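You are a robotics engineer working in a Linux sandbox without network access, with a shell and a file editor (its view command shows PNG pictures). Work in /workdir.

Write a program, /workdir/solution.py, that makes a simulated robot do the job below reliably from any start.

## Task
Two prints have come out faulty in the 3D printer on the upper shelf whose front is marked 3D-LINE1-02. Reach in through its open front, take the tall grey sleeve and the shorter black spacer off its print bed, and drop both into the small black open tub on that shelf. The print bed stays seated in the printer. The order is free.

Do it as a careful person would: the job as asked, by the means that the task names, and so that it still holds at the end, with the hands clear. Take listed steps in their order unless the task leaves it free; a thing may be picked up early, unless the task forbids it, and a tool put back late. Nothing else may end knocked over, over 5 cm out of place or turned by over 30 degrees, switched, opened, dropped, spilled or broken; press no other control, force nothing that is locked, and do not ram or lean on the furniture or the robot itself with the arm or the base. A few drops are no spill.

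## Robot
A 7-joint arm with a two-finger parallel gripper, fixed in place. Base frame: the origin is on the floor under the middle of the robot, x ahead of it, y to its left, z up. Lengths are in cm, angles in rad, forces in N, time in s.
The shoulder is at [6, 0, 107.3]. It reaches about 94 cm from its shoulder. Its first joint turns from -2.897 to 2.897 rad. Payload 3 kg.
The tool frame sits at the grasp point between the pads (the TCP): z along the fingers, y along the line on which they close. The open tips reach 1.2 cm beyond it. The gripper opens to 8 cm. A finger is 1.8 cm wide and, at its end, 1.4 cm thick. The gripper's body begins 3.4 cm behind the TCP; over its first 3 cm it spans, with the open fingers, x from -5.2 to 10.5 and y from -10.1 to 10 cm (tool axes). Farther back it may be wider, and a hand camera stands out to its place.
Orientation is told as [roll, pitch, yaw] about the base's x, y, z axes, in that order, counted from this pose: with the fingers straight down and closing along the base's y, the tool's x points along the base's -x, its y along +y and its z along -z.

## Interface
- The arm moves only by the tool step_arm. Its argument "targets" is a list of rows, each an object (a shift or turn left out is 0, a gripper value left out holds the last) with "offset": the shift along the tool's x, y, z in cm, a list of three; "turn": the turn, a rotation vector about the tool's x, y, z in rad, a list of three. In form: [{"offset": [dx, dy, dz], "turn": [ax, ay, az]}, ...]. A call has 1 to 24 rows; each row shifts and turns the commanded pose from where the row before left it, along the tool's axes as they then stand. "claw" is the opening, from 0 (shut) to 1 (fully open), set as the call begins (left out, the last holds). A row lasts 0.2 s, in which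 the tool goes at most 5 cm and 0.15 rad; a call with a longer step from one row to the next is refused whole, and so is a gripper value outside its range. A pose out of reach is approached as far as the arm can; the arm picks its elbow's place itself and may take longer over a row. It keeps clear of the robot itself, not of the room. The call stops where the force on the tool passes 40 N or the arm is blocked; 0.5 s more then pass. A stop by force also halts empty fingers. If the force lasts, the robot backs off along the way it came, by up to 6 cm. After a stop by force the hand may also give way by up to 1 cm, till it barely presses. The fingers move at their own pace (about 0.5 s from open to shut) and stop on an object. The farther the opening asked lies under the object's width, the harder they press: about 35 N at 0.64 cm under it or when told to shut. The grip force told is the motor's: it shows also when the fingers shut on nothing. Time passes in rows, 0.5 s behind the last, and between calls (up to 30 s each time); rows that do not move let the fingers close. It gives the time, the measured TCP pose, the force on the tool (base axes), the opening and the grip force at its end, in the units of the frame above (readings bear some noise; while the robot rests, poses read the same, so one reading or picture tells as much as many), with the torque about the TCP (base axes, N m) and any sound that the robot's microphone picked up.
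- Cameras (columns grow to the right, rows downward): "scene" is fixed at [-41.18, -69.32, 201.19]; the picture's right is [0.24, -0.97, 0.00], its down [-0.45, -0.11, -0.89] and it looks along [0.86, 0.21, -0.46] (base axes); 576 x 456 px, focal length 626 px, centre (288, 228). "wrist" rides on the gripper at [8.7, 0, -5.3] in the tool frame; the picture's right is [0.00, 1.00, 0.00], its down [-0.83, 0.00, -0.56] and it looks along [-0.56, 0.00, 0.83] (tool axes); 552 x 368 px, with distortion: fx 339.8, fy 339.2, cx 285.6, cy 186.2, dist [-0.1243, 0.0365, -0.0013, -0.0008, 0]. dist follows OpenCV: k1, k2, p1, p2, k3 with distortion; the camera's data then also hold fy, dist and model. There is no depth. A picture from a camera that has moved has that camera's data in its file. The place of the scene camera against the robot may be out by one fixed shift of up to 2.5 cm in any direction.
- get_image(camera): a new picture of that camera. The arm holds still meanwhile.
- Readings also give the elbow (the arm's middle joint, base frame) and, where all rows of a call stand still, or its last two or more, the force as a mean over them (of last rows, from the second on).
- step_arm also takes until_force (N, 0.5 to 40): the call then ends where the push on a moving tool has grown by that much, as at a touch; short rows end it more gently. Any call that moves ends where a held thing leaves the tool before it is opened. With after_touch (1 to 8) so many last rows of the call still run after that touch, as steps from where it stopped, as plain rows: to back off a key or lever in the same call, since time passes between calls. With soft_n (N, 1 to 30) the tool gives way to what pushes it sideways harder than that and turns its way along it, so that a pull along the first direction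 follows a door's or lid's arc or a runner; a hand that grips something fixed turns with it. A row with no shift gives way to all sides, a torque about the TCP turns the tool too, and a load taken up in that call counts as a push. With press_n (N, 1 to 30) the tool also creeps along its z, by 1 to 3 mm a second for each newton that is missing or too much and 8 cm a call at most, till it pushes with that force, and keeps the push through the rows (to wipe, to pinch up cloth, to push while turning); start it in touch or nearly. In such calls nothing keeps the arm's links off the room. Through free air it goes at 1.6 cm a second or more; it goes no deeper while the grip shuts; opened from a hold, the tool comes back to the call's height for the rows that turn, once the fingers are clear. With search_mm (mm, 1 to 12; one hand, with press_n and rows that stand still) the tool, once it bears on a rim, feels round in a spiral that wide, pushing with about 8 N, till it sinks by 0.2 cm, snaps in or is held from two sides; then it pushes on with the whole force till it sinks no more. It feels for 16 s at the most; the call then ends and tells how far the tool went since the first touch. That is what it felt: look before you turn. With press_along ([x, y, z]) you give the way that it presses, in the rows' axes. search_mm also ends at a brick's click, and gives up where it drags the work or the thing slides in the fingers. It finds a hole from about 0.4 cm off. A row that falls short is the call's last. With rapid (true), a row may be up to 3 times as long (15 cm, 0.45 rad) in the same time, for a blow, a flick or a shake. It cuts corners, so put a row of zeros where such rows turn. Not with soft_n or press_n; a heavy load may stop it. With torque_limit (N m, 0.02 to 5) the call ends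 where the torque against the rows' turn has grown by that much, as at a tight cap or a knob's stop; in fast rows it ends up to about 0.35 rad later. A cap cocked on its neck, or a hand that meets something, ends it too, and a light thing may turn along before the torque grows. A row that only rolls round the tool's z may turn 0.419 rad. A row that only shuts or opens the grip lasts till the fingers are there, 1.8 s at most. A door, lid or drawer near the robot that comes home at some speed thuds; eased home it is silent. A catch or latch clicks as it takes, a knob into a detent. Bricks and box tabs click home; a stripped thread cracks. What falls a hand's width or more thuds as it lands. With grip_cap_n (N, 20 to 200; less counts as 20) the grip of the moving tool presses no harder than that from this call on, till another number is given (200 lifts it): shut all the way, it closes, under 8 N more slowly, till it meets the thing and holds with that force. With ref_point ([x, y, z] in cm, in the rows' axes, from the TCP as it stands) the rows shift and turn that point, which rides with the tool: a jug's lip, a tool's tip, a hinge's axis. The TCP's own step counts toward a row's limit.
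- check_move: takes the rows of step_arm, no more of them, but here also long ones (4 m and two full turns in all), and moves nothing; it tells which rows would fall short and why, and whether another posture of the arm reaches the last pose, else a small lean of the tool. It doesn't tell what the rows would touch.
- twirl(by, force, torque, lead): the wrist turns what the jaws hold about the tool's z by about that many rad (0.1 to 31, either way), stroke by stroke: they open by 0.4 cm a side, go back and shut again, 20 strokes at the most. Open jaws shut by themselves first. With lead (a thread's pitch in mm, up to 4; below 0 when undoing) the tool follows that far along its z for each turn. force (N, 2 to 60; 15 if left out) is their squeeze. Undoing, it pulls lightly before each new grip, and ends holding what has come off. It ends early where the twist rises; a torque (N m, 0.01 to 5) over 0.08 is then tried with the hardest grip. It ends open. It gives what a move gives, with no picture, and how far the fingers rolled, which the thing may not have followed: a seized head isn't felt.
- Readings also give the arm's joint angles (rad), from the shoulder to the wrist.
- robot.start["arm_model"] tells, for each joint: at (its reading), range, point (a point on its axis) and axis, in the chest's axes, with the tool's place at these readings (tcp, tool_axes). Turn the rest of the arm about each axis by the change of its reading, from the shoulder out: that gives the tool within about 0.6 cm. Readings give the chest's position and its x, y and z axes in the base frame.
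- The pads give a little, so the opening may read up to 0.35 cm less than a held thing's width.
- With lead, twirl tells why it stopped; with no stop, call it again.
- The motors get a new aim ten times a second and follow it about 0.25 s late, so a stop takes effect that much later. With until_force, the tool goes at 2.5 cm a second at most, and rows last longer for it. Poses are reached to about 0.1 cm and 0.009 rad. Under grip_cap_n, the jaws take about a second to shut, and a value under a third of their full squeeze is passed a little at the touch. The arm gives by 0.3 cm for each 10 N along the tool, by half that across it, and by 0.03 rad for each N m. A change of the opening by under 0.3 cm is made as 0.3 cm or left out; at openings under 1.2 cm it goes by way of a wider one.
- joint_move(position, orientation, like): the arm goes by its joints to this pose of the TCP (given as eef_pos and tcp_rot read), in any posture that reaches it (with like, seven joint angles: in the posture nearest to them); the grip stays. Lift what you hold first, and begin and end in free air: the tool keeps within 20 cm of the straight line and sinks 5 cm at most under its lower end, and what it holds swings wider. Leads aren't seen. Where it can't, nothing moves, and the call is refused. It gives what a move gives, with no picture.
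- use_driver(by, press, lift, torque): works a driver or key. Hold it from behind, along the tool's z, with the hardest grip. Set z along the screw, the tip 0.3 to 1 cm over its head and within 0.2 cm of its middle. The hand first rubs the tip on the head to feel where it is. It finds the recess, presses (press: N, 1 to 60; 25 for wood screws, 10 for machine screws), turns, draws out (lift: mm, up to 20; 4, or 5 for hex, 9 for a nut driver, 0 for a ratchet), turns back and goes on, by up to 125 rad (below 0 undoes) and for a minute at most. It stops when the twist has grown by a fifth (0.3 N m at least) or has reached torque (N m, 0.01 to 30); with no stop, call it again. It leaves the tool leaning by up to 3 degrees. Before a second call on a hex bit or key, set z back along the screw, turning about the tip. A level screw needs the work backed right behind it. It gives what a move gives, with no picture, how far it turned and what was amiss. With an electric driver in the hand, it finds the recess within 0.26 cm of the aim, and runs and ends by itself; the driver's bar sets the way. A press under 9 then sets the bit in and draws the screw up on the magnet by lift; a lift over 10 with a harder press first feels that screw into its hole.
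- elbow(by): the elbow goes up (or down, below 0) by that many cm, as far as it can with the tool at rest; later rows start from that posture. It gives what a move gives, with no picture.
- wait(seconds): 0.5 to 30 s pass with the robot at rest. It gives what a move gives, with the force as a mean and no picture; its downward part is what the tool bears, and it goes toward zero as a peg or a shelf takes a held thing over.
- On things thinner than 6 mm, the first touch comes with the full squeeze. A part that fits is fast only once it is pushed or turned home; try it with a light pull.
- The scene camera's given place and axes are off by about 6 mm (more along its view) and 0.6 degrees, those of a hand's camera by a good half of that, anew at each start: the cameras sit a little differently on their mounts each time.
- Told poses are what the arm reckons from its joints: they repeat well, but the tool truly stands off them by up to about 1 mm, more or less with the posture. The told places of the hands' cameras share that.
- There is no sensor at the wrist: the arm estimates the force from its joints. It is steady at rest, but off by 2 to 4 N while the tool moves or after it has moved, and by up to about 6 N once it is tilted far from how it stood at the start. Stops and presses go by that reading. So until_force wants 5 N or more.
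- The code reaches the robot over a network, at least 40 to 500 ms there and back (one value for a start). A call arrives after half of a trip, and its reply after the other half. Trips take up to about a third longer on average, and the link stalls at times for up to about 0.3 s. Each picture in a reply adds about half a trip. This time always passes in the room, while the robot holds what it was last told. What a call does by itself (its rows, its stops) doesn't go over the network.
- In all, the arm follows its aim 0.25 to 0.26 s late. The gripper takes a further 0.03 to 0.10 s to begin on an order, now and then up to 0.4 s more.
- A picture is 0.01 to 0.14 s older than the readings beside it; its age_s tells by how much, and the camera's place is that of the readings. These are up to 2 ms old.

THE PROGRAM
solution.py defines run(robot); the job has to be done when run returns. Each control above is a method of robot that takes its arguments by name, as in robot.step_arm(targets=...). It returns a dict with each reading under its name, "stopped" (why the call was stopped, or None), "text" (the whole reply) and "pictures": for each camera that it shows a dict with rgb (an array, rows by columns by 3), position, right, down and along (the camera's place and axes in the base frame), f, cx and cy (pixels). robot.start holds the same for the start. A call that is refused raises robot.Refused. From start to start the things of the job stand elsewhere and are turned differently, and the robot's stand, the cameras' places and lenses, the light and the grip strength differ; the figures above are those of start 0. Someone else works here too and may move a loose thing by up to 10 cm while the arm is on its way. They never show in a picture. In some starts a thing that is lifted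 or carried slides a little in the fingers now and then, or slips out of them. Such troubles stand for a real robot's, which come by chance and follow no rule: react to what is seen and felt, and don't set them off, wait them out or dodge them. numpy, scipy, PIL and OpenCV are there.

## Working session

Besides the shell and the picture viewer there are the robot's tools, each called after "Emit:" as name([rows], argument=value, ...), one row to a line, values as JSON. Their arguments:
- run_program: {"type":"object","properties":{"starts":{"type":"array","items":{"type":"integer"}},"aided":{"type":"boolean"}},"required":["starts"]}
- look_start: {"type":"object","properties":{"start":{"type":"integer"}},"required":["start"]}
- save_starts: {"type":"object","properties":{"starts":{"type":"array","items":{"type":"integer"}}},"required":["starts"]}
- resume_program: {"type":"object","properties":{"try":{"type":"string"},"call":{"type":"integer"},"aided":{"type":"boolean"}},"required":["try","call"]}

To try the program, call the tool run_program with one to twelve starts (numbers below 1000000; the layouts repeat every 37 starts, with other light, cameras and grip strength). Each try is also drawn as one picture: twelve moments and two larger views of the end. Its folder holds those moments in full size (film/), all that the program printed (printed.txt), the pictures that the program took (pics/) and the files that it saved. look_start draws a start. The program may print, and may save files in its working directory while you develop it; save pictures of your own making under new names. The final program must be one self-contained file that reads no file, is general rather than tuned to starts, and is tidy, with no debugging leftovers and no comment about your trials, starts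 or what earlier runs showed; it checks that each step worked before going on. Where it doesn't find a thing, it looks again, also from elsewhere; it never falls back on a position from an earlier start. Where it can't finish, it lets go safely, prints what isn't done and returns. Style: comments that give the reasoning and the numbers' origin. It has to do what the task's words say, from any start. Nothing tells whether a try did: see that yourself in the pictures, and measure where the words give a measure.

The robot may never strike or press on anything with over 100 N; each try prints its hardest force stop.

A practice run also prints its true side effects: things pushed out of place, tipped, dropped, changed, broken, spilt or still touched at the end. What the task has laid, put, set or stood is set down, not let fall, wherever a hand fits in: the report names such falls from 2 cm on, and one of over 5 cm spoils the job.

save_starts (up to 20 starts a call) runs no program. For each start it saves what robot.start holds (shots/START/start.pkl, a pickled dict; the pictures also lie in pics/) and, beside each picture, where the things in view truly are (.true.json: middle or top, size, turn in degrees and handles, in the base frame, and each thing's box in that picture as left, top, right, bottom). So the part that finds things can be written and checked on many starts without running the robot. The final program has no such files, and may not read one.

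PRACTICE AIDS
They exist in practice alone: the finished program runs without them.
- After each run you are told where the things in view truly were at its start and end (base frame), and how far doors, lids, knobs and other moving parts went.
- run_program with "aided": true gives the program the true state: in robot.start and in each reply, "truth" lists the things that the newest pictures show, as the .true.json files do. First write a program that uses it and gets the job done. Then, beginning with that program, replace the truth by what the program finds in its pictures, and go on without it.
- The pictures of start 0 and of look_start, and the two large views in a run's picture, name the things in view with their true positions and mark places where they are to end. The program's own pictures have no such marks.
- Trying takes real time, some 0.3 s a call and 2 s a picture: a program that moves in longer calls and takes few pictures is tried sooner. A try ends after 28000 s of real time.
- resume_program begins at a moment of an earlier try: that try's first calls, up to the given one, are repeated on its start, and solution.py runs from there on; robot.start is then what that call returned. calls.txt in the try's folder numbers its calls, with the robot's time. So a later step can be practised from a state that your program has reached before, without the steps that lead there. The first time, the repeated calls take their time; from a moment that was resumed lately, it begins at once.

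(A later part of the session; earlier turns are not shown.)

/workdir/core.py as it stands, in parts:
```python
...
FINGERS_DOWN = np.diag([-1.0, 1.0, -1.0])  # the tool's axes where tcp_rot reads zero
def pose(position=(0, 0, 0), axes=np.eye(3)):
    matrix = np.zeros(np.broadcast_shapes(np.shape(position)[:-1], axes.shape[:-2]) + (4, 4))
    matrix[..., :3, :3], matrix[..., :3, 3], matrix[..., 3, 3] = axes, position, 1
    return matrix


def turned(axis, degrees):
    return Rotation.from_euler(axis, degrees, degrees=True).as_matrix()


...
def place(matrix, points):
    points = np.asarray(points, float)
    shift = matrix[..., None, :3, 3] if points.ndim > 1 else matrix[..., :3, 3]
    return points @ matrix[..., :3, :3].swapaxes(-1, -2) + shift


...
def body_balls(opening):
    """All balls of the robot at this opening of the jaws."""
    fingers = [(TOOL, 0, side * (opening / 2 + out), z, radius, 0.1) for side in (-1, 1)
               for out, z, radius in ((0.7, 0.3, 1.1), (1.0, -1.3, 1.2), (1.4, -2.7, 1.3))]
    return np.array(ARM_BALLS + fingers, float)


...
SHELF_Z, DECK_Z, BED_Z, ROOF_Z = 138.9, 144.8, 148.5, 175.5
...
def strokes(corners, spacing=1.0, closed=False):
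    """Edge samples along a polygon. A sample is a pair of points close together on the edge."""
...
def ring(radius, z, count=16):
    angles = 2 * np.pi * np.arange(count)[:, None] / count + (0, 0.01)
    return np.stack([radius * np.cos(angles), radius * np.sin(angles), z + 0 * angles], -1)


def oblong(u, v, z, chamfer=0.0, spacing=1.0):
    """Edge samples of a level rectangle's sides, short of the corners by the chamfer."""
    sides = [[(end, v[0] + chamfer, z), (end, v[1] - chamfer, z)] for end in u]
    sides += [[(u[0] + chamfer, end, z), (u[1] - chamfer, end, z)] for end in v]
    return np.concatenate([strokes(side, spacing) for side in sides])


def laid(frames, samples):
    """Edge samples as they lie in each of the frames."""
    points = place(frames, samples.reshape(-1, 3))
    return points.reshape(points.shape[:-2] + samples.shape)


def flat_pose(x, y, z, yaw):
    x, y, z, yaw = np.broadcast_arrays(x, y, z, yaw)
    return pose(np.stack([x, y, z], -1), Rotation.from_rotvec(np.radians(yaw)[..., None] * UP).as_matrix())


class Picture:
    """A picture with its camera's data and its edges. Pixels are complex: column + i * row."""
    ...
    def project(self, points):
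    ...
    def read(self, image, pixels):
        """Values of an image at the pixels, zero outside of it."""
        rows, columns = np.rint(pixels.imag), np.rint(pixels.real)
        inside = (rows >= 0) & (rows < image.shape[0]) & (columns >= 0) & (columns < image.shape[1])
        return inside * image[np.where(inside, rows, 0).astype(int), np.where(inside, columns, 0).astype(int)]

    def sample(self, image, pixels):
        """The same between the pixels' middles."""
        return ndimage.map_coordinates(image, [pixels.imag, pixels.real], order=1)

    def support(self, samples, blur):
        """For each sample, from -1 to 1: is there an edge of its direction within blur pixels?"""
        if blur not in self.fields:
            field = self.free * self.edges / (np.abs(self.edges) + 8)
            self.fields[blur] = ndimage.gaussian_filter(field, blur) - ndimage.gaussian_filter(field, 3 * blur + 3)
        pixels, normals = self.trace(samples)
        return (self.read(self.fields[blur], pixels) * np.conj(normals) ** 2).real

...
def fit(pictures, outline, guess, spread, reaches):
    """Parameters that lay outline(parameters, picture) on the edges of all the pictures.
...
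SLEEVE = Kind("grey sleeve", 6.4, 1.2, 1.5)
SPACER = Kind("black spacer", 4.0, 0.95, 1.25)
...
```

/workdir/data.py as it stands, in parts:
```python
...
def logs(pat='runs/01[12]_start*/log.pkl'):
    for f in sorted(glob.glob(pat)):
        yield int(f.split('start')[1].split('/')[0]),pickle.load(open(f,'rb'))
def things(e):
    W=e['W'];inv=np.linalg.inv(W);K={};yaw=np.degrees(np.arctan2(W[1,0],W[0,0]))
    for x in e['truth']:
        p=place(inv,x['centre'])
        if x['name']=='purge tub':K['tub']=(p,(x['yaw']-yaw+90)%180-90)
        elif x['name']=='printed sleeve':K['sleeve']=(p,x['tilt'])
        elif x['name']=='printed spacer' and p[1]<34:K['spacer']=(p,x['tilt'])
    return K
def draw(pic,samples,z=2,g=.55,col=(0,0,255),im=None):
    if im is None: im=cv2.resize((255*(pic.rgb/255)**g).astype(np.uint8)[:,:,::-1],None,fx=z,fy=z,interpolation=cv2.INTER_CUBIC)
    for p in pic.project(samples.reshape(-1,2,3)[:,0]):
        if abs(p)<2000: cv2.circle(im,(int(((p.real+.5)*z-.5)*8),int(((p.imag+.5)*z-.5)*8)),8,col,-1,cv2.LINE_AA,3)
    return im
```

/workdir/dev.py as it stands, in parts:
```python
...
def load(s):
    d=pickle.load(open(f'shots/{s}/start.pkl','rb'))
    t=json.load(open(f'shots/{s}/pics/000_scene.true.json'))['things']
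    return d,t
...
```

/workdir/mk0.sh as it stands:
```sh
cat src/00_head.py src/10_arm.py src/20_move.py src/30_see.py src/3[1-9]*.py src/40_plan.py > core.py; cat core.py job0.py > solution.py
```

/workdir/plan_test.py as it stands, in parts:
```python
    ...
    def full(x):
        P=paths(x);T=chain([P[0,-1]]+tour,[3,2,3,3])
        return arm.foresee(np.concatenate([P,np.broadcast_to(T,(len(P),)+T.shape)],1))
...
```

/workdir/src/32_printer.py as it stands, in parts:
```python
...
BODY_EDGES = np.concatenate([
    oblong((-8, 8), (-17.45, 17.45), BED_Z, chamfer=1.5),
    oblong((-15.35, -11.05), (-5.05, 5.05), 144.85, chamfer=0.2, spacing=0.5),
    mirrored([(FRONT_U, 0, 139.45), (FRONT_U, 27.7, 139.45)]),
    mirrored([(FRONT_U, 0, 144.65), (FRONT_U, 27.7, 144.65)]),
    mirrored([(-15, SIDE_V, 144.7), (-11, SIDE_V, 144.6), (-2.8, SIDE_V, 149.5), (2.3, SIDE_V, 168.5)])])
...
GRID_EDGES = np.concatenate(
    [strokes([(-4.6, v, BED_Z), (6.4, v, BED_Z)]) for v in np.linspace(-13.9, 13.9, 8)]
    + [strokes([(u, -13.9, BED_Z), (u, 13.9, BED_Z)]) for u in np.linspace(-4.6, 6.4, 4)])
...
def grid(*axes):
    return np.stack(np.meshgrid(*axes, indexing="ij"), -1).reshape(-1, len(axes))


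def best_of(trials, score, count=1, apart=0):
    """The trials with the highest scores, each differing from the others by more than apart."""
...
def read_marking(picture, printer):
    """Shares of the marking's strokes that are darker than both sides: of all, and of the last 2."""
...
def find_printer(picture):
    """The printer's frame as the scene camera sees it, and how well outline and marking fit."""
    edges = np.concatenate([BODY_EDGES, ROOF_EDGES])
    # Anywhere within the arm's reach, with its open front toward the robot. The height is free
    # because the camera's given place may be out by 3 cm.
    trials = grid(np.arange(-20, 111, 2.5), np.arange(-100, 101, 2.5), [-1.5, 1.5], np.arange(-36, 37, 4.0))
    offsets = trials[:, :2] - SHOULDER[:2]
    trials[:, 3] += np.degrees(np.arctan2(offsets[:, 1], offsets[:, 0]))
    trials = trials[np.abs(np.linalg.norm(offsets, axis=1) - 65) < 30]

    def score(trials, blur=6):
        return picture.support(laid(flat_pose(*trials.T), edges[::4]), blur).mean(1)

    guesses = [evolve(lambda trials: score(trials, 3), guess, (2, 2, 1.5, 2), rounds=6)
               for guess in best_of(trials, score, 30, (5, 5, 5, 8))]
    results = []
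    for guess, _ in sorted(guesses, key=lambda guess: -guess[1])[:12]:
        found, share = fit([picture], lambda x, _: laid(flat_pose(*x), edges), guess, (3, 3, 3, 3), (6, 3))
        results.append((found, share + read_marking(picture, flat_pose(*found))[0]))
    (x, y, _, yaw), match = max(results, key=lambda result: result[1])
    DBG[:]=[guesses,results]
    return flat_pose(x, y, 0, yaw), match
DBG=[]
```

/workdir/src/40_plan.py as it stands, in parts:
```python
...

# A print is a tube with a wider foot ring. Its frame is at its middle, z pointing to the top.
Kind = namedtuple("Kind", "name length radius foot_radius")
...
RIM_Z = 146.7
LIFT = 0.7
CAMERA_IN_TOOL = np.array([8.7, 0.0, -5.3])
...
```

```bash
cd /workdir && cat > t9.py <<'E'
from data import *
M=pickle.load(open('mounts.pkl','rb'))
def small(x):return pose(x[:3],Rotation.from_rotvec(np.radians(x[3:6])).as_matrix())
L=dict(logs());ims=[]
for s in (39,44,50):
  for e in L[s]:
    if e['tag']=='half':
        p=Picture(e['cam']);p.camera=np.linalg.inv(e['W'])@p.camera@small(M[s]);K=things(e)
        tool=np.linalg.inv(e['W'])@np.r_[e['reading']['eef_pos'],1]
        n=min((k for k in('sleeve','spacer') if k in K),key=lambda k:np.linalg.norm(K[k][0]-tool[:3]));kind=SLEEVE if n=='sleeve' else SPACER
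        F=pose(K[n][0]);h=kind.length/2
        S=np.concatenate([ring(kind.radius,h,24),ring(kind.radius/2,h,16),ring(kind.foot_radius,-h,24),ring(kind.foot_radius,-h+.4,24)])
        im=draw(p,laid(F,S),z=4,g=.7);q=p.project(K[n][0])*4;x,y=int(q.real),int(q.imag)
        ims.append(np.pad(im,((400,400),(400,400),(0,0)))[y+80:y+680,x+180:x+620])
cv2.imwrite('view/s.png',np.vstack([np.hstack(ims[:3]),np.hstack(ims[3:6])]))
E
OMP_NUM_THREADS=1 python t9.py
```

```text
(no output)
```

View /workdir/view/s.png

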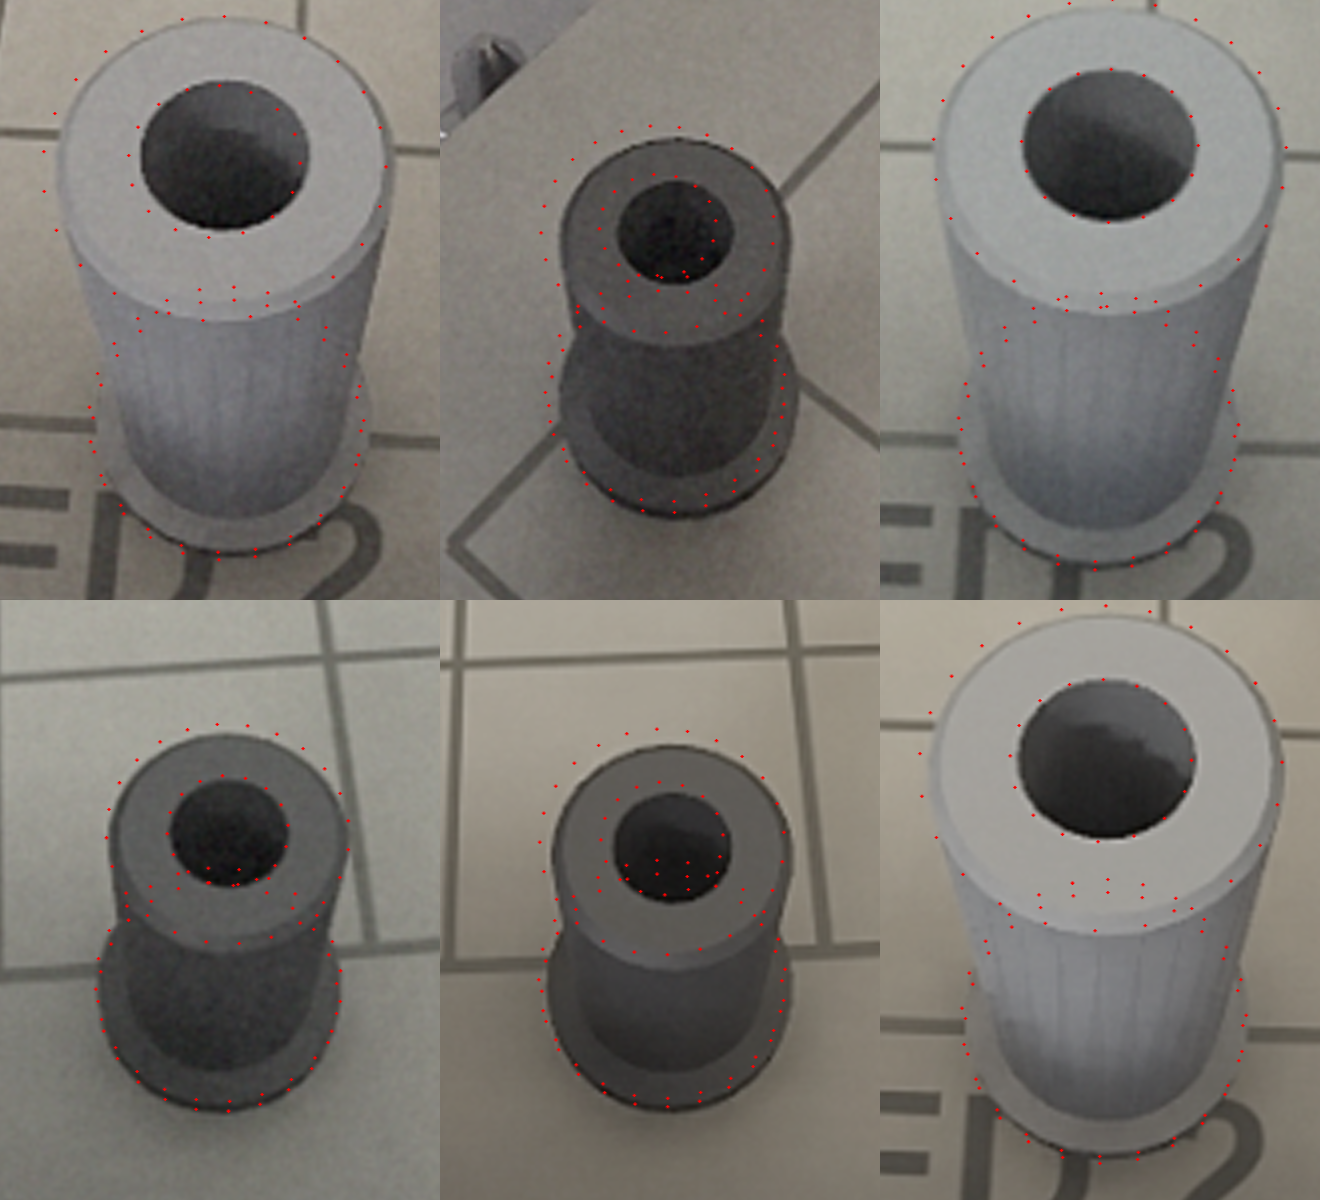

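```bash
cd /workdir && python - <<'E'
s=open('src/32_printer.py').read()
s=s.replace('''    (x, y, _, yaw), match = max(results, key=lambda result: result[1])
    DBG[:]=[guesses,results]
    return flat_pose(x, y, 0, yaw), match
DBG=[]
''','''    best, match = max(results, key=lambda result: result[1])
    rival = max([0.5] + [match for found, match in results if np.linalg.norm(found - best) > 10])
    return flat_pose(*best[:2], 0, best[3]), match - rival


def nudge(parameters):
    """A small change of pose from three shifts (cm) and three turns (degrees)."""
    return pose(parameters[:3], Rotation.from_rotvec(np.radians(parameters[3:])).as_matrix())


def register(pictures, search):
    """Where the hand camera's pictures show the printer, and how the camera sits on its mount.

    Both are given as changes to what the pictures' camera poses assume. The printer is sought
    that many cm around. Also gives the share of the outline in view that fits.
    """
    edges = np.concatenate([BODY_EDGES, GRID_EDGES])

    def score(trials, blur):
        return sum(picture.support(laid(flat_pose(*trials.T), edges[::3]), blur).mean(1) for picture in pictures)

    def outline(x, picture):
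        mount = picture.camera @ np.linalg.inv(nudge(x[3:])) @ np.linalg.inv(picture.camera)
        return laid(mount @ flat_pose(x[0], x[1], 0, x[2]), edges)

    steps = np.arange(-search, search + 0.1, 0.5)
    guesses = best_of(grid(steps, steps, [0], steps[::2]), lambda trials: score(trials, 4), 3, 1.5)
    # The mount is out by about 0.35 cm and 0.35 degrees.
    spread = np.r_[2, 2, 2, np.full(6, 0.35)]
    found, share = max((fit(pictures, outline, np.r_[u, v, yaw, np.zeros(6)], spread, (10, 5, 2.5))
                        for u, v, _, yaw in guesses), key=lambda result: result[1])
    in_view = np.mean([picture.read(picture.free, picture.project(edges[:, 0])) for picture in pictures])
    return flat_pose(*found[:2], 0, found[2]), nudge(found[3:]), share / max(in_view, 0.1)
''').replace("and how well outline and marking fit.","and its lead over the next best place.")
open('src/32_printer.py','w').write(s)
E
cat > t10.py <<'E'
from data import *
import time,sys
np.set_printoptions(suppress=True,precision=2,linewidth=200)
M=pickle.load(open('mounts.pkl','rb'));rng=np.random.default_rng(int(sys.argv[1]))
for s,log in list(logs())[int(sys.argv[1])::2]:
    W=log[0]['W'];G=W@flat_pose(*rng.uniform(-4,4,2),0,rng.uniform(-2,2));mount=np.eye(4);out=''
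    for n,search in((1,6),(4,0.5)):
        P=[]
        for e in log[:n]:
            p=Picture(e['cam']);p.free[280:]=0;p.camera=np.linalg.inv(G)@p.camera;P.append(p)
        t=time.time();D,mount,share=register(P,search);G=G@D;E=np.linalg.inv(W)@G
        for p in P:p.camera=np.linalg.inv(D)@p.camera@mount
        out+=' | %s %.2f sh %.2f dm %s %.1fs'%(E[:2,3],np.degrees(E[1,0]),share,mount[:3,3]-M[s][:3],time.time()-t)
    print(s,out,np.array([read_marking(p,np.eye(4)) for p in P]).ravel()[[0,1,6,7]],flush=True)
E
sh mk0.sh; export OMP_NUM_THREADS=1; python t10.py 0 > p1.txt & python t10.py 1 > p2.txt; wait; cat p1.txt p2.txt | sort -n
```

```text
37  | [-0.07 -0.06] 0.05 sh 0.86 dm [ 0.02  0.14 -0.03] 0.6s | [ 0.05 -0.07] 0.06 sh 0.87 dm [ 0.07 -0.04  0.04] 0.9s [0.94 0.8  0.57 0.93]
38  | [0.06 0.02] -0.05 sh 0.71 dm [-0.29  0.13  0.07] 0.6s | [-0.14 -0.11] 0.01 sh 0.76 dm [ 0.06  0.14 -0.01] 0.8s [0.97 1.   0.55 0.53]
39  | [0.26 0.04] -0.19 sh 0.78 dm [-0.26 -0.1   0.05] 0.6s | [ 0.2  -0.02] 0.03 sh 0.85 dm [ 0.05 -0.18  0.08] 0.8s [0.97 1.   0.56 0.33]
40  | [ 0.22 -0.14] 0.43 sh 0.71 dm [ 0.18 -0.24  0.13] 0.6s | [0.11 0.07] 0.13 sh 0.80 dm [-0.06 -0.12  0.03] 0.8s [0.9  1.   0.51 0.47]
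41  | [-0.05 -0.03] -0.41 sh 0.82 dm [-0.17  0.05 -0.04] 0.5s | [ 0.13 -0.04] -0.15 sh 0.84 dm [-0.09 -0.11  0.06] 0.8s [0.96 1.   0.58 0.67]
42  | [0.28 0.07] -0.06 sh 0.78 dm [-0.21 -0.14  0.13] 0.5s | [ 0.12 -0.08] -0.08 sh 0.85 dm [ 0.04 -0.16  0.01] 0.9s [0.94 1.   0.53 0.13]
43  | [-0.12  0.12] 0.09 sh 0.84 dm [-0.15  0.26 -0.02] 0.6s | [-0.01 -0.07] 0.05 sh 0.85 dm [0.02 0.01 0.06] 0.9s [0.94 0.8  0.55 0.67]
44  | [ 0.13 -0.44] -0.46 sh 0.97 dm [ 0.16 -0.18  0.02] 0.6s | [ 0.2  -0.16] -0.14 sh 0.85 dm [ 0.06 -0.19  0.08] 0.8s [0.97 0.93 0.63 0.73]
45  | [0.36 0.74] 0.19 sh 0.83 dm [-0.28 -0.37  0.47] 0.6s | [-0.01  0.02] 0.02 sh 0.86 dm [0.01 0.03 0.01] 1.0s [0.95 0.93 0.68 1.  ]
46  | [0.3  0.17] 0.25 sh 0.88 dm [-0.22 -0.02  0.12] 0.6s | [ 0.17 -0.1 ] 0.08 sh 0.87 dm [ 0.1  -0.12  0.1 ] 0.9s [0.95 0.87 0.56 0.8 ]
47  | [ 0.29 -0.06] -0.26 sh 0.90 dm [-0.13 -0.23  0.2 ] 0.6s | [0.03 0.05] -0.02 sh 0.82 dm [-0.08 -0.04 -0.  ] 0.9s [0.82 0.93 0.52 0.2 ]
48  | [ 0.48 -0.37] 0.19 sh 0.77 dm [-0.06 -0.48  0.39] 0.6s | [0.13 0.11] 0.05 sh 0.81 dm [-0.18 -0.16  0.  ] 0.8s [0.97 0.93 0.58 1.  ]
49  | [-0.27 -0.17] 0.26 sh 0.78 dm [ 0.23  0.17 -0.1 ] 0.6s | [-0.05 -0.05] 0.09 sh 0.81 dm [-0.    0.01  0.01] 0.9s [0.97 1.   0.52 0.  ]
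50  | [-0.37  0.09] -0.05 sh 0.84 dm [-0.07  0.18 -0.39] 0.5s | [0.09 0.05] 0.04 sh 0.84 dm [-0.07 -0.13 -0.02] 0.9s [0.96 0.93 0.58 0.2 ]
51  | [ 0.24 -0.25] -0.38 sh 0.87 dm [-0.04 -0.2   0.15] 0.6s | [-0.08 -0.21] -0.09 sh 0.85 dm [ 0.2  -0.01 -0.01] 0.9s [0.96 0.93 0.51 0.73]
52  | [-0.1  -0.13] -0.26 sh 0.94 dm [ 0.03  0.09 -0.08] 0.6s | [-0.   -0.09] -0.09 sh 0.88 dm [ 0.03 -0.03 -0.01] 0.9s [0.96 0.93 0.55 0.53]
53  | [0.68 0.03] 0.07 sh 0.86 dm [-0.33 -0.52  0.28] 0.6s | [0.21 0.19] 0.09 sh 0.86 dm [-0.21 -0.16  0.02] 0.8s [0.96 0.93 0.74 1.  ]
54  | [0.28 0.35] 0.55 sh 0.68 dm [-0.25 -0.16  0.18] 0.6s | [0.03 0.18] 0.18 sh 0.79 dm [-0.17 -0.06 -0.03] 0.8s [0.84 1.   0.47 0.33]
55  | [0.02 0.05] 0.16 sh 0.91 dm [-0.02 -0.03 -0.03] 0.6s | [0.08 0.04] 0.06 sh 0.87 dm [-0.02 -0.1   0.02] 0.8s [0.95 0.93 0.55 0.27]
56  | [-0.13 -0.08] -0.23 sh 0.93 dm [-0.16  0.09 -0.07] 0.5s | [ 0.04 -0.04] 0.04 sh 0.86 dm [-0.04 -0.08 -0.01] 0.8s [0.86 0.67 0.39 0.33]
57  | [-0.1  -0.23] -0.11 sh 0.84 dm [ 0.14  0.08 -0.04] 0.6s | [ 0.12 -0.03] 0.06 sh 0.87 dm [ 0.04 -0.1   0.05] 0.9s [0.95 0.87 0.6  0.93]
58  | [0.3  0.31] 0.35 sh 0.85 dm [ 0.05 -0.26  0.19] 0.5s | [ 0.04 -0.07] -0.11 sh 0.88 dm [0.04 0.02 0.03] 0.8s [0.96 1.   0.55 0.  ]
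59  | [-0.1  0.6] 0.15 sh 0.82 dm [-0.49  0.08 -0.15] 0.5s | [-0.    0.28] 0.05 sh 0.83 dm [-0.32 -0.03 -0.07] 0.9s [0.95 0.93 0.5  0.27]
60  | [ 0.36 -0.12] 0.26 sh 0.80 dm [-0.06 -0.2   0.29] 0.5s | [0.06 0.02] 0.06 sh 0.84 dm [-0.03 -0.05  0.03] 0.9s [0.97 1.   0.54 0.87]
```

```bash
cd /workdir && cat > src/34_things.py <<'E'


# A print is a tube with a wider foot ring. Its frame is at its middle, z pointing to its top.
Kind = namedtuple("Kind", "name length radius foot_radius")
SLEEVE = Kind("grey sleeve", 6.4, 1.2, 1.5)
SPACER = Kind("black spacer", 4.0, 0.95, 1.25)

TUB_HALF = np.array([3.1, 4.5])  # outside, at the rim; the tub's frame is on the floor under it
TUB_WALL = 0.2
RIM_Z = 146.7


def facing(frames, picture):
    """The frames spun about their z till x faces the camera, and the camera's place in them."""
    x, y, z = np.moveaxis(place(np.linalg.inv(frames), picture.camera[:3, 3]), -1, 0)
    return frames @ flat_pose(0, 0, 0, np.degrees(np.arctan2(y, x))), np.hypot(x, y), z


def print_edges(kind, frames, picture):
    """A print's outline: the nearer end with its bore, both flanks and half of the farther end."""
    frames, _, height = facing(frames, picture)
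    flanks = [strokes([(0.1, side * kind.radius, end * (kind.length / 2 - 0.3)) for end in (-1, 1)], 0.5)
              for side in (-1, 1)]
    ends = [(kind.radius - 0.03, kind.length / 2), (kind.foot_radius, -kind.length / 2)]
    views = [np.concatenate([ring(*near, 20), ring(kind.radius / 2, near[1], 12),
                             np.roll(ring(*far, 20), 5, 0)[:11], *flanks]) for near, far in (ends, ends[::-1])]
    return np.where((height > 0)[..., None, None, None], *(laid(frames, view) for view in views))


def print_looks(kind, frame, picture):
    frame, _, height = facing(frame, picture)
    def colour(points):
        pixels = picture.project(place(frame, points))
        pixels = pixels[picture.read(picture.free, pixels) > 0]
        return np.median([picture.sample(plane, pixels) for plane in np.moveaxis(picture.rgb, 2, 0)], 1)
    end = np.sign(height) * kind.length / 2
    body = colour(grid([kind.radius * .9], [-.3, 0, .3], np.linspace(-.3, .3, 5) * kind.length))
    around = colour(grid([0], [-1.5 * kind.foot_radius, 1.5 * kind.foot_radius], np.linspace(-.4, .4, 9) * kind.length))
    return body, around, colour(ring(0.75 * kind.radius, end)[:, 0]), colour(ring(0.25 * kind.radius, end)[:, 0])


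def standing(kind, u, v, floor):
    return flat_pose(u, v, floor + kind.length / 2, 0)


def find_print(kind, picture):
    trials = grid(np.arange(-8, 8, 0.25), np.arange(-17.5, 17.5, 0.25))
    def score(trials):
        return picture.support(print_edges(kind, standing(kind, *trials.T, BED_Z), picture), 2).mean(1)
    results = [fit([picture], lambda x, _: print_edges(kind, standing(kind, *x, BED_Z), picture), guess, (1, 1), (5, 2.5))
               for guess in best_of(trials, score, 4, 1.5)]
    return results


def rounded(half, z, radius):
    """Edge samples of a level rectangle with round corners."""
    arcs = ring(radius, z, 12) @ turned("z", 15).T
    return np.concatenate([oblong((-half[0], half[0]), (-half[1], half[1]), z, radius, 0.5),
                           arcs + np.sign(arcs[:, :1]) * np.r_[np.subtract(half, radius), 0]])


TUB_RIM = rounded(TUB_HALF - 0.05, RIM_Z, 0.7)


def find_tub(pictures):
    trials = grid(np.arange(-24, 6, 0.4), np.arange(-44, -31, 0.4), [0], np.arange(0, 180, 7.5))
    def score(trials):
        return sum(picture.support(laid(flat_pose(*trials.T), TUB_RIM[::2]), 2).mean(1) for picture in pictures)
    results = [fit(pictures, lambda x, _: laid(flat_pose(x[0], x[1], 0, x[2]), TUB_RIM), guess[[0, 1, 3]], (1, 1, 8), (5, 2.5))
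               for guess in best_of(trials, score, 4, (1.5, 1.5, 0, 20))]
    return results
E
python - <<'E'
s=open('/workdir/src/40_plan.py').read()
a=s.index('# A print is a tube');b=s.index('LIFT = 0.7')
open('/workdir/src/40_plan.py','w').write(s[:a]+s[b:])
E
cat >> data.py <<'E'
def fingers(p,e,G,held=None):
    r=e['reading'];T=np.linalg.inv(G)@pose(r['eef_pos'],Rotation.from_euler("xyz", r["tcp_rot"]).as_matrix() @ FINGERS_DOWN)
    balls=body_balls(r['grip_width'])[-6:,1:5]
    for b in balls:
        c=place(T,b[:3]);q=p.project(c);rad=1.25*abs(p.project(c+b[3]*p.camera[:3,1]*-1)-q)
        cv2.circle(p.free,(int(q.real),int(q.imag)),int(rad),0,-1)
    if r['grip_width']<2.5 and r['grip_width']>1:
        cv2.circle(p.free,(280,335),70,0,-1)
    return T
_R={}
def registered(log,s):
    """pictures in the estimated printer frame; returns pictures, G"""
    f='reg.pkl';R=pickle.load(open(f,'rb')) if os.path.exists(f) else {}
    W=log[0]['W']
    def pics(G,mount,es):
        P=[]
        for e in es:
            p=Picture(e['cam']);p.camera=np.linalg.inv(G)@p.camera@mount;p.tool=fingers(p,e,G);P.append(p)
        return P
    if s not in R:
        D,mount,sh=register(pics(W,np.eye(4),log[:4]),0.5);R[s]=(W@D,mount);pickle.dump(R,open(f,'wb'))
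    G,mount=R[s];es=[e for e in log if 'dist' in e['cam']]
    return es,pics(G,mount,es),G
def truth_in(e,G):
    return things(dict(e,W=G))
E
sh mk0.sh; cat > t11.py <<'E'
from data import *
import time,sys
np.set_printoptions(suppress=True,precision=2,linewidth=200)
for s,log in list(logs()):
    es,P,G=registered(log,s);t=time.time()
    r=find_tub(P[1:3]);K=truth_in(es[1],G)['tub']
    r.sort(key=lambda x:-x[1]);x=r[0][0]
    bad=max([0]+[sh for y,sh in r if np.linalg.norm(y[:2]-K[0][:2])>1 or abs((y[2]-K[1]+90)%180-90)>10])
    print(s,K[0][:2],round(K[1]),x[:2]-K[0][:2],round((x[2]-K[1]+90)%180-90,1),'share %.2f bad %.2f %.1fs'%(r[0][1],bad,time.time()-t),flush=True)
E
OMP_NUM_THREADS=1 python t11.py
```

```text
37 [ -7.73 -39.43] 89 [ 0.12 -0.19] 0.1 share 0.82 bad 0.41 0.8s
38 [ -7.65 -37.13] -27 [-0.08 -0.22] -0.1 share 0.74 bad 0.43 0.7s
39 [ -8.69 -38.65] 5 [ 0.18 -0.17] -0.2 share 0.59 bad 0.36 0.7s
40 [-16.55 -35.81] 54 [ 0.15 -0.14] -0.3 share 0.78 bad 0.35 0.8s
41 [-16.05 -38.93] -30 [ 0.07 -0.13] -0.4 share 0.82 bad 0.42 0.7s
42 [ -7.56 -38.82] 68 [ 0.14 -0.21] 0.7 share 0.86 bad 0.43 0.8s
43 [ -9.46 -36.44] 72 [ 0.04 -0.2 ] 0.4 share 0.84 bad 0.38 0.8s
44 [-14.4  -38.29] 69 [ 0.04 -0.27] 0.3 share 0.68 bad 0.42 0.8s
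45 [-12.73 -38.49] -46 [ 0.06 -0.13] -0.5 share 0.93 bad 0.57 0.8s
46 [-12.81 -36.5 ] 87 [ 0.16 -0.21] -0.9 share 0.88 bad 0.48 0.8s
47 [-12.75 -38.12] -6 [ 0.12 -0.02] -0.7 share 0.78 bad 0.45 0.8s
48 [-13.77 -39.48] -72 [ 0.1  -0.01] 0.2 share 0.82 bad 0.50 0.8s
49 [-10.58 -35.84] -50 [ 0.05 -0.14] -0.2 share 0.82 bad 0.43 0.8s
50 [ -9.5  -35.67] -76 [ 0.09 -0.03] 0.1 share 0.86 bad 0.48 0.8s
51 [ -8.95 -37.59] 31 [-0.14 -0.35] 0.5 share 0.69 bad 0.45 0.8s
52 [ -8.76 -37.63] 47 [ 0.02 -0.09] 0.1 share 0.86 bad 0.42 0.9s
53 [-12.03 -37.97] -33 [0.25 0.02] 0.2 share 0.81 bad 0.45 0.7s
54 [-12.41 -37.99] -31 [ 0.25 -0.08] 0.3 share 0.75 bad 0.46 0.7s
55 [-14.97 -36.93] -4 [ 0.12 -0.09] -0.9 share 0.80 bad 0.47 1.0s
56 [ -9.75 -36.3 ] -64 [ 0.15 -0.12] -0.2 share 0.85 bad 0.46 0.8s
57 [-15.52 -37.45] -10 [-0.08 -0.11] 1.2 share 0.60 bad 0.44 0.9s
58 [-12.52 -38.  ] -26 [-0.04 -0.13] -0.3 share 0.87 bad 0.44 0.8s
59 [ -6.94 -38.81] -85 [ 0.26 -0.03] 0.4 share 0.57 bad 0.34 0.8s
60 [-11.84 -35.42] -2 [ 0.12 -0.09] -1.0 share 0.82 bad 0.52 0.9s
```

```bash
cd /workdir && cat > t12.py <<'E'
from data import *
ims=[];L=dict(logs())
for s in(39,57,59,45):
    es,P,G=registered(L[s],s);r=find_tub(P[1:3]);r.sort(key=lambda x:-x[1]);x=r[0][0]
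    for k in (1,2,8):
        p=P[k];S=laid(flat_pose(x[0],x[1],0,x[2]),TUB_RIM);q=p.project(np.r_[x[:2],145])*2;a,b=int(q.real),int(q.imag)
        im=draw(p,S[::2],z=2,g=.45)
        ims.append(np.pad(im,((400,400),(400,400),(0,0)))[b+230:b+570,a+170:a+630])
cv2.imwrite('view/s.png',np.vstack([np.hstack(ims[i:i+3]) for i in range(0,12,3)]))
E
OMP_NUM_THREADS=1 python t12.py
```

```text
Traceback (most recent call last):
  File "/workdir/t12.py", line 9, in <module>
    cv2.imwrite('view/s.png',np.vstack([np.hstack(ims[i:i+3]) for i in range(0,12,3)]))
                             ~~~~~~~~~^^^^^^^^^^^^^^^^^^^^^^^^^^^^^^^^^^^^^^^^^^^^^^^^
ValueError: all the input array dimensions except for the concatenation axis must match exactly, but along dimension 1, the array at index 0 has size 1380 and the array at index 2 has size 920
```

View /workdir/view/s.png

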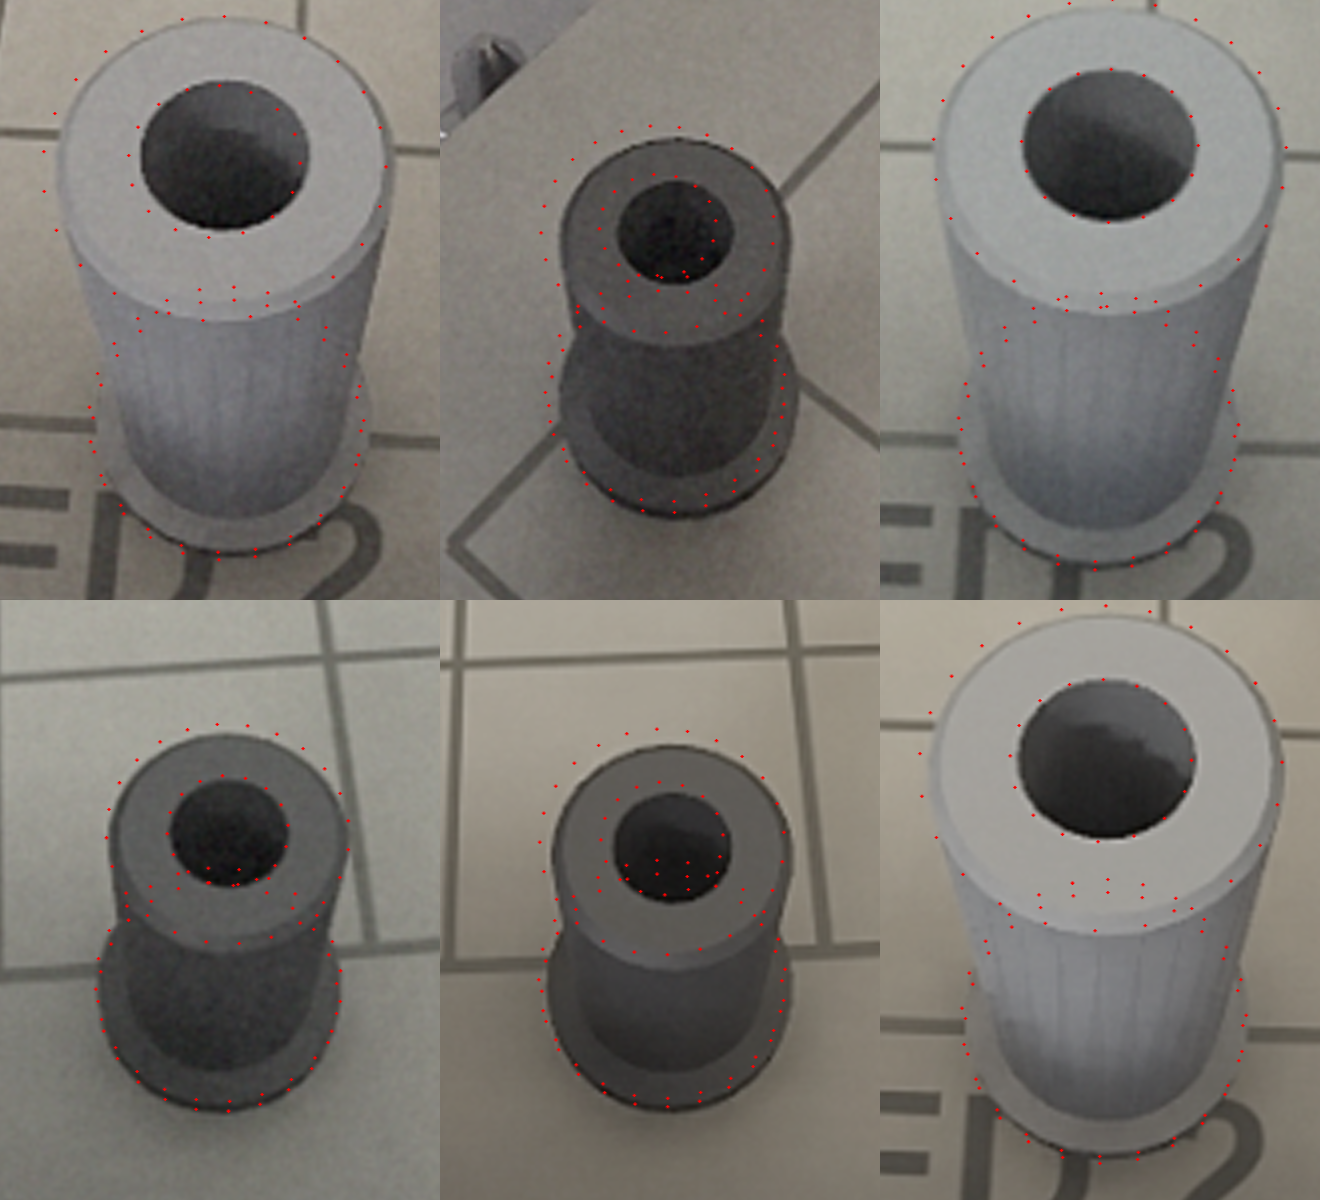

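```bash
cd /workdir && sed -i "s/for k in (1,2,8):/for k in (1,2,[e['tag'] for e in es].index('pre')):/" t12.py && OMP_NUM_THREADS=1 python t12.py
```

```text
(no output)
```

View /workdir/view/s.png

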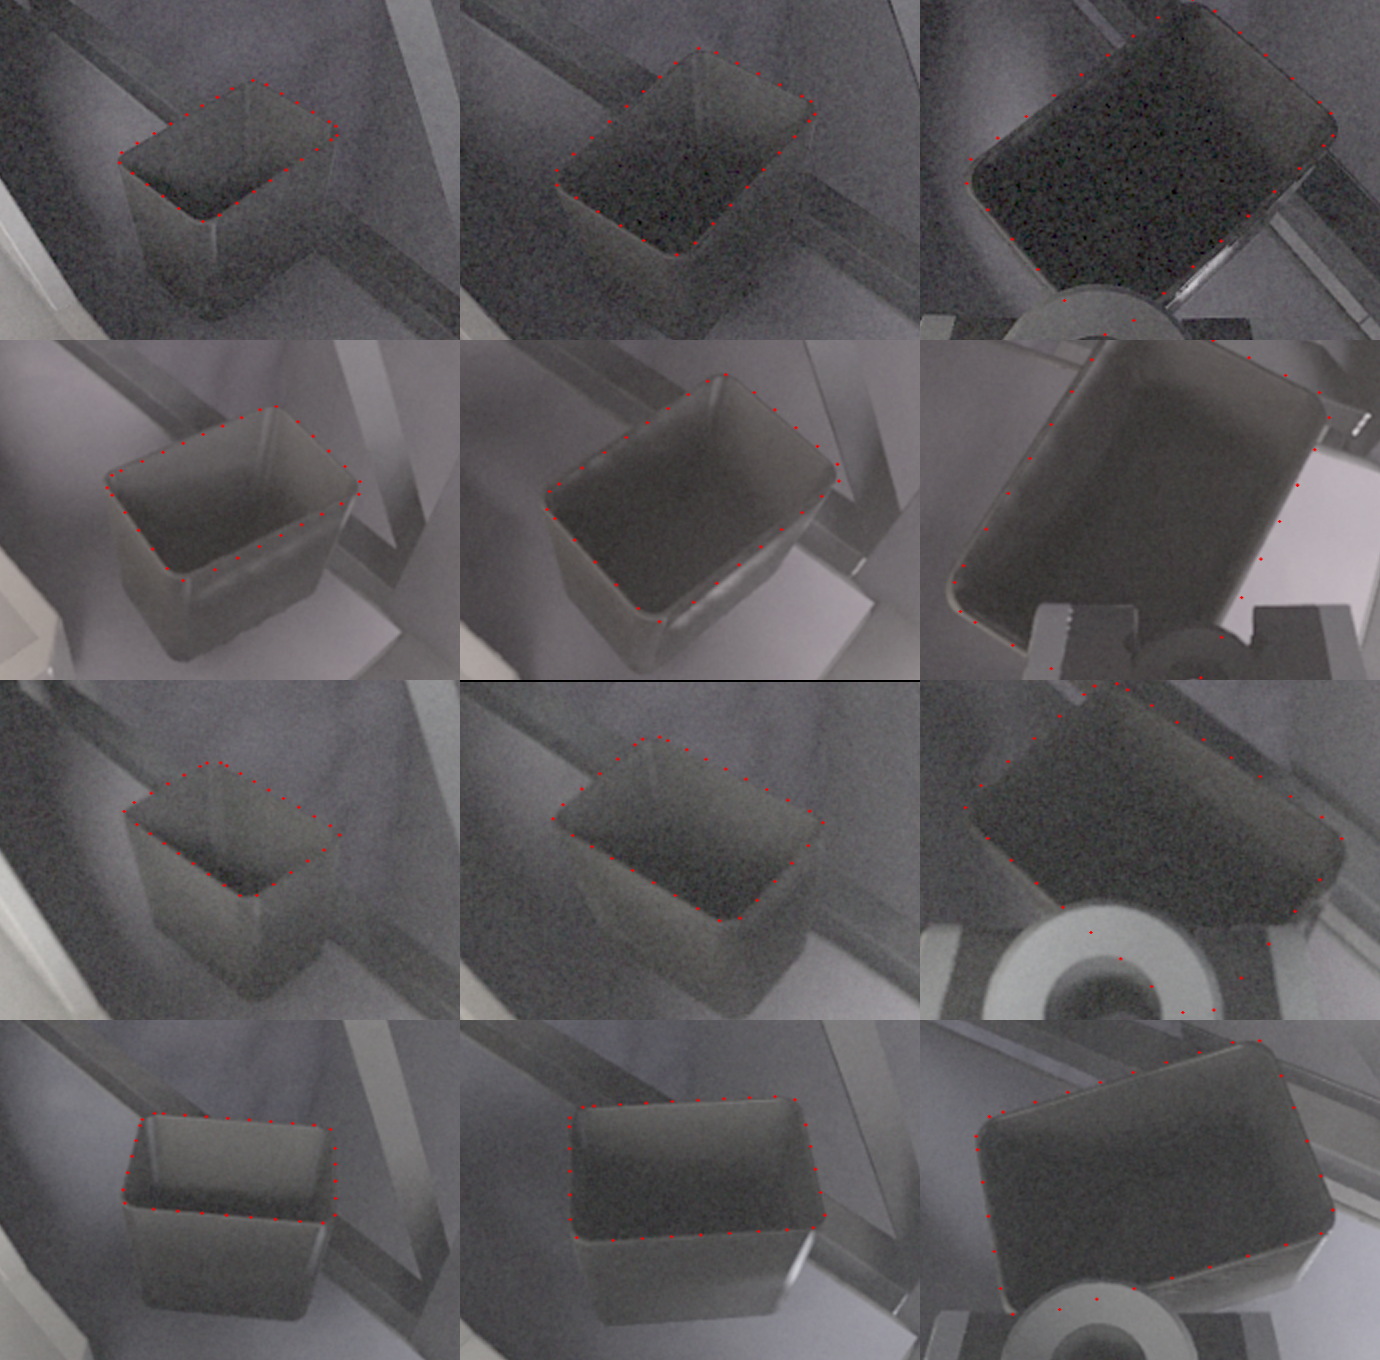

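```bash
cd /workdir && cat > t13.py <<'E'
from data import *
import core,sys
np.set_printoptions(suppress=True,precision=2,linewidth=200)
core.TUB_RIM = rounded(TUB_HALF - 0.12, RIM_Z+0.1, 0.6)
sig,chroma=float(sys.argv[1]),float(sys.argv[2]);R={}
for s,log in list(logs()):
    es,P,G=registered(log,s);seen=set()
    for e,p in zip(es,P):
        if e['tag'] in('tub1','tub2','pre','tub3') and e['tag'] not in seen:
            seen.add(e['tag'])
            root = np.sqrt(cv2.GaussianBlur(p.rgb, (0, 0), sig) + 4)
            planes = np.stack([root.mean(2), chroma*(root[..., 2] - root[..., 0])])
            down, right = np.gradient(planes, axis=(1, 2))
            squares = np.square(right + 1j * down).sum(0)
            p.edges = (squares / np.median(np.abs(squares))).astype(np.complex64)
            r=find_tub([p]);K=truth_in(e,G)['tub']
            ok=lambda y:np.linalg.norm(y[:2]-K[0][:2])<0.7 and abs((y[2]-K[1]+90)%180-90)<7
            good=max([(0,np.zeros(3))]+[(sh,y) for y,sh in r if ok(y)],key=lambda a:a[0]);bad=max([0]+[sh for y,sh in r if not ok(y)])
            R.setdefault(e['tag'],[]).append((good[0],bad,good[0]-bad,*((good[1][:2]-K[0][:2])*(good[0]>0))))
for k,v in R.items():
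    v=np.array(v);print(sig,chroma,k,'good',np.sort(v[:,0])[[0,1,2,12]],'bad',np.sort(v[:,1])[[12,-2,-1]],'margin',np.sort(v[:,2])[[0,1,2,12]],'err',v[:,3:].mean(0),np.abs(v[:,3:]).max(0))
E
export OMP_NUM_THREADS=1; (python t13.py 1 1; python t13.py 1.5 0.5;python t13.py 2 1) > p1.txt & (python t13.py 1.5 1; python t13.py 1 0.5; python t13.py 1.3 0) > p2.txt; wait; cat p1.txt p2.txt
```

```text
1.0 1.0 tub1 good [0.52 0.56 0.63 0.84] bad [0.51 0.57 0.6 ] margin [-0.05  0.07  0.2   0.31] err [ 0.02 -0.02] [0.21 0.24]
1.0 1.0 tub2 good [0.   0.   0.63 0.82] bad [0.5  0.55 0.59] margin [-0.5  -0.49  0.08  0.34] err [ 0.01 -0.03] [0.21 0.16]
1.0 1.0 pre good [0.   0.   0.4  0.59] bad [0.35 0.43 0.45] margin [-0.35 -0.32  0.06  0.25] err [-0.06 -0.05] [0.18 0.2 ]
1.0 1.0 tub3 good [0.   0.   0.   0.81] bad [0.41 0.5  0.57] margin [-0.41 -0.4  -0.37  0.38] err [-0.02 -0.05] [0.23 0.22]
1.5 0.5 tub1 good [0.52 0.57 0.61 0.8 ] bad [0.51 0.58 0.6 ] margin [-0.06  0.08  0.17  0.27] err [ 0.02 -0.03] [0.2  0.24]
1.5 0.5 tub2 good [0.   0.   0.66 0.81] bad [0.49 0.55 0.56] margin [-0.55 -0.52  0.1   0.33] err [ 0.01 -0.05] [0.22 0.18]
1.5 0.5 pre good [0.   0.   0.32 0.63] bad [0.37 0.42 0.47] margin [-0.4  -0.3  -0.09  0.25] err [-0.06 -0.04] [0.27 0.28]
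1.5 0.5 tub3 good [0.   0.   0.62 0.81] bad [0.42 0.52 0.57] margin [-0.42 -0.39  0.21  0.36] err [-0.02 -0.06] [0.24 0.23]
2.0 1.0 tub1 good [0.56 0.58 0.59 0.76] bad [0.51 0.58 0.58] margin [-0.02  0.09  0.15  0.26] err [ 0.03 -0.04] [0.2  0.26]
2.0 1.0 tub2 good [0.   0.62 0.68 0.8 ] bad [0.49 0.56 0.64] margin [-0.53  0.12  0.16  0.32] err [ 0.01 -0.07] [0.23 0.24]
2.0 1.0 pre good [0.   0.36 0.37 0.64] bad [0.37 0.44 0.47] margin [-0.4  -0.03  0.02  0.25] err [-0.06 -0.04] [0.28 0.3 ]
2.0 1.0 tub3 good [0.   0.   0.6  0.77] bad [0.44 0.52 0.57] margin [-0.41 -0.35  0.16  0.35] err [-0.   -0.06] [0.24 0.25]
1.5 1.0 tub1 good [0.56 0.58 0.65 0.82] bad [0.51 0.58 0.6 ] margin [-0.02  0.1   0.21  0.28] err [ 0.02 -0.03] [0.2  0.25]
1.5 1.0 tub2 good [0.   0.68 0.69 0.83] bad [0.49 0.55 0.56] margin [-0.53  0.13  0.22  0.35] err [ 0.01 -0.06] [0.22 0.22]
1.5 1.0 pre good [0.   0.33 0.4  0.64] bad [0.37 0.44 0.47] margin [-0.39 -0.07  0.05  0.27] err [-0.06 -0.05] [0.26 0.28]
1.5 1.0 tub3 good [0.   0.   0.   0.79] bad [0.42 0.52 0.57] margin [-0.4  -0.39 -0.35  0.35] err [-0.01 -0.05] [0.23 0.24]
1.0 0.5 tub1 good [0.5  0.57 0.63 0.83] bad [0.51 0.58 0.6 ] margin [-0.07  0.08  0.19  0.3 ] err [ 0.02 -0.02] [0.2  0.24]
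1.0 0.5 tub2 good [0.   0.   0.63 0.81] bad [0.5  0.55 0.59] margin [-0.5  -0.49  0.08  0.34] err [ 0.01 -0.03] [0.21 0.16]
1.0 0.5 pre good [0.   0.   0.   0.59] bad [0.36 0.46 0.47] margin [-0.36 -0.35 -0.3   0.2 ] err [-0.06 -0.05] [0.18 0.19]
1.0 0.5 tub3 good [0.   0.   0.55 0.81] bad [0.41 0.5  0.57] margin [-0.41 -0.4   0.13  0.38] err [-0.03 -0.05] [0.23 0.22]
1.3 0.0 tub1 good [0.51 0.56 0.6  0.8 ] bad [0.5  0.58 0.6 ] margin [-0.08  0.07  0.17  0.28] err [ 0.02 -0.03] [0.2  0.24]
1.3 0.0 tub2 good [0.   0.   0.   0.82] bad [0.5  0.56 0.56] margin [-0.53 -0.52 -0.49  0.33] err [ 0.01 -0.04] [0.22 0.17]
1.3 0.0 pre good [0.   0.   0.   0.61] bad [0.37 0.42 0.47] margin [-0.38 -0.34 -0.31  0.25] err [-0.07 -0.05] [0.25 0.24]
1.3 0.0 tub3 good [0.   0.   0.52 0.81] bad [0.42 0.52 0.57] margin [-0.4  -0.38  0.13  0.35] err [-0.02 -0.05] [0.23 0.23]
```

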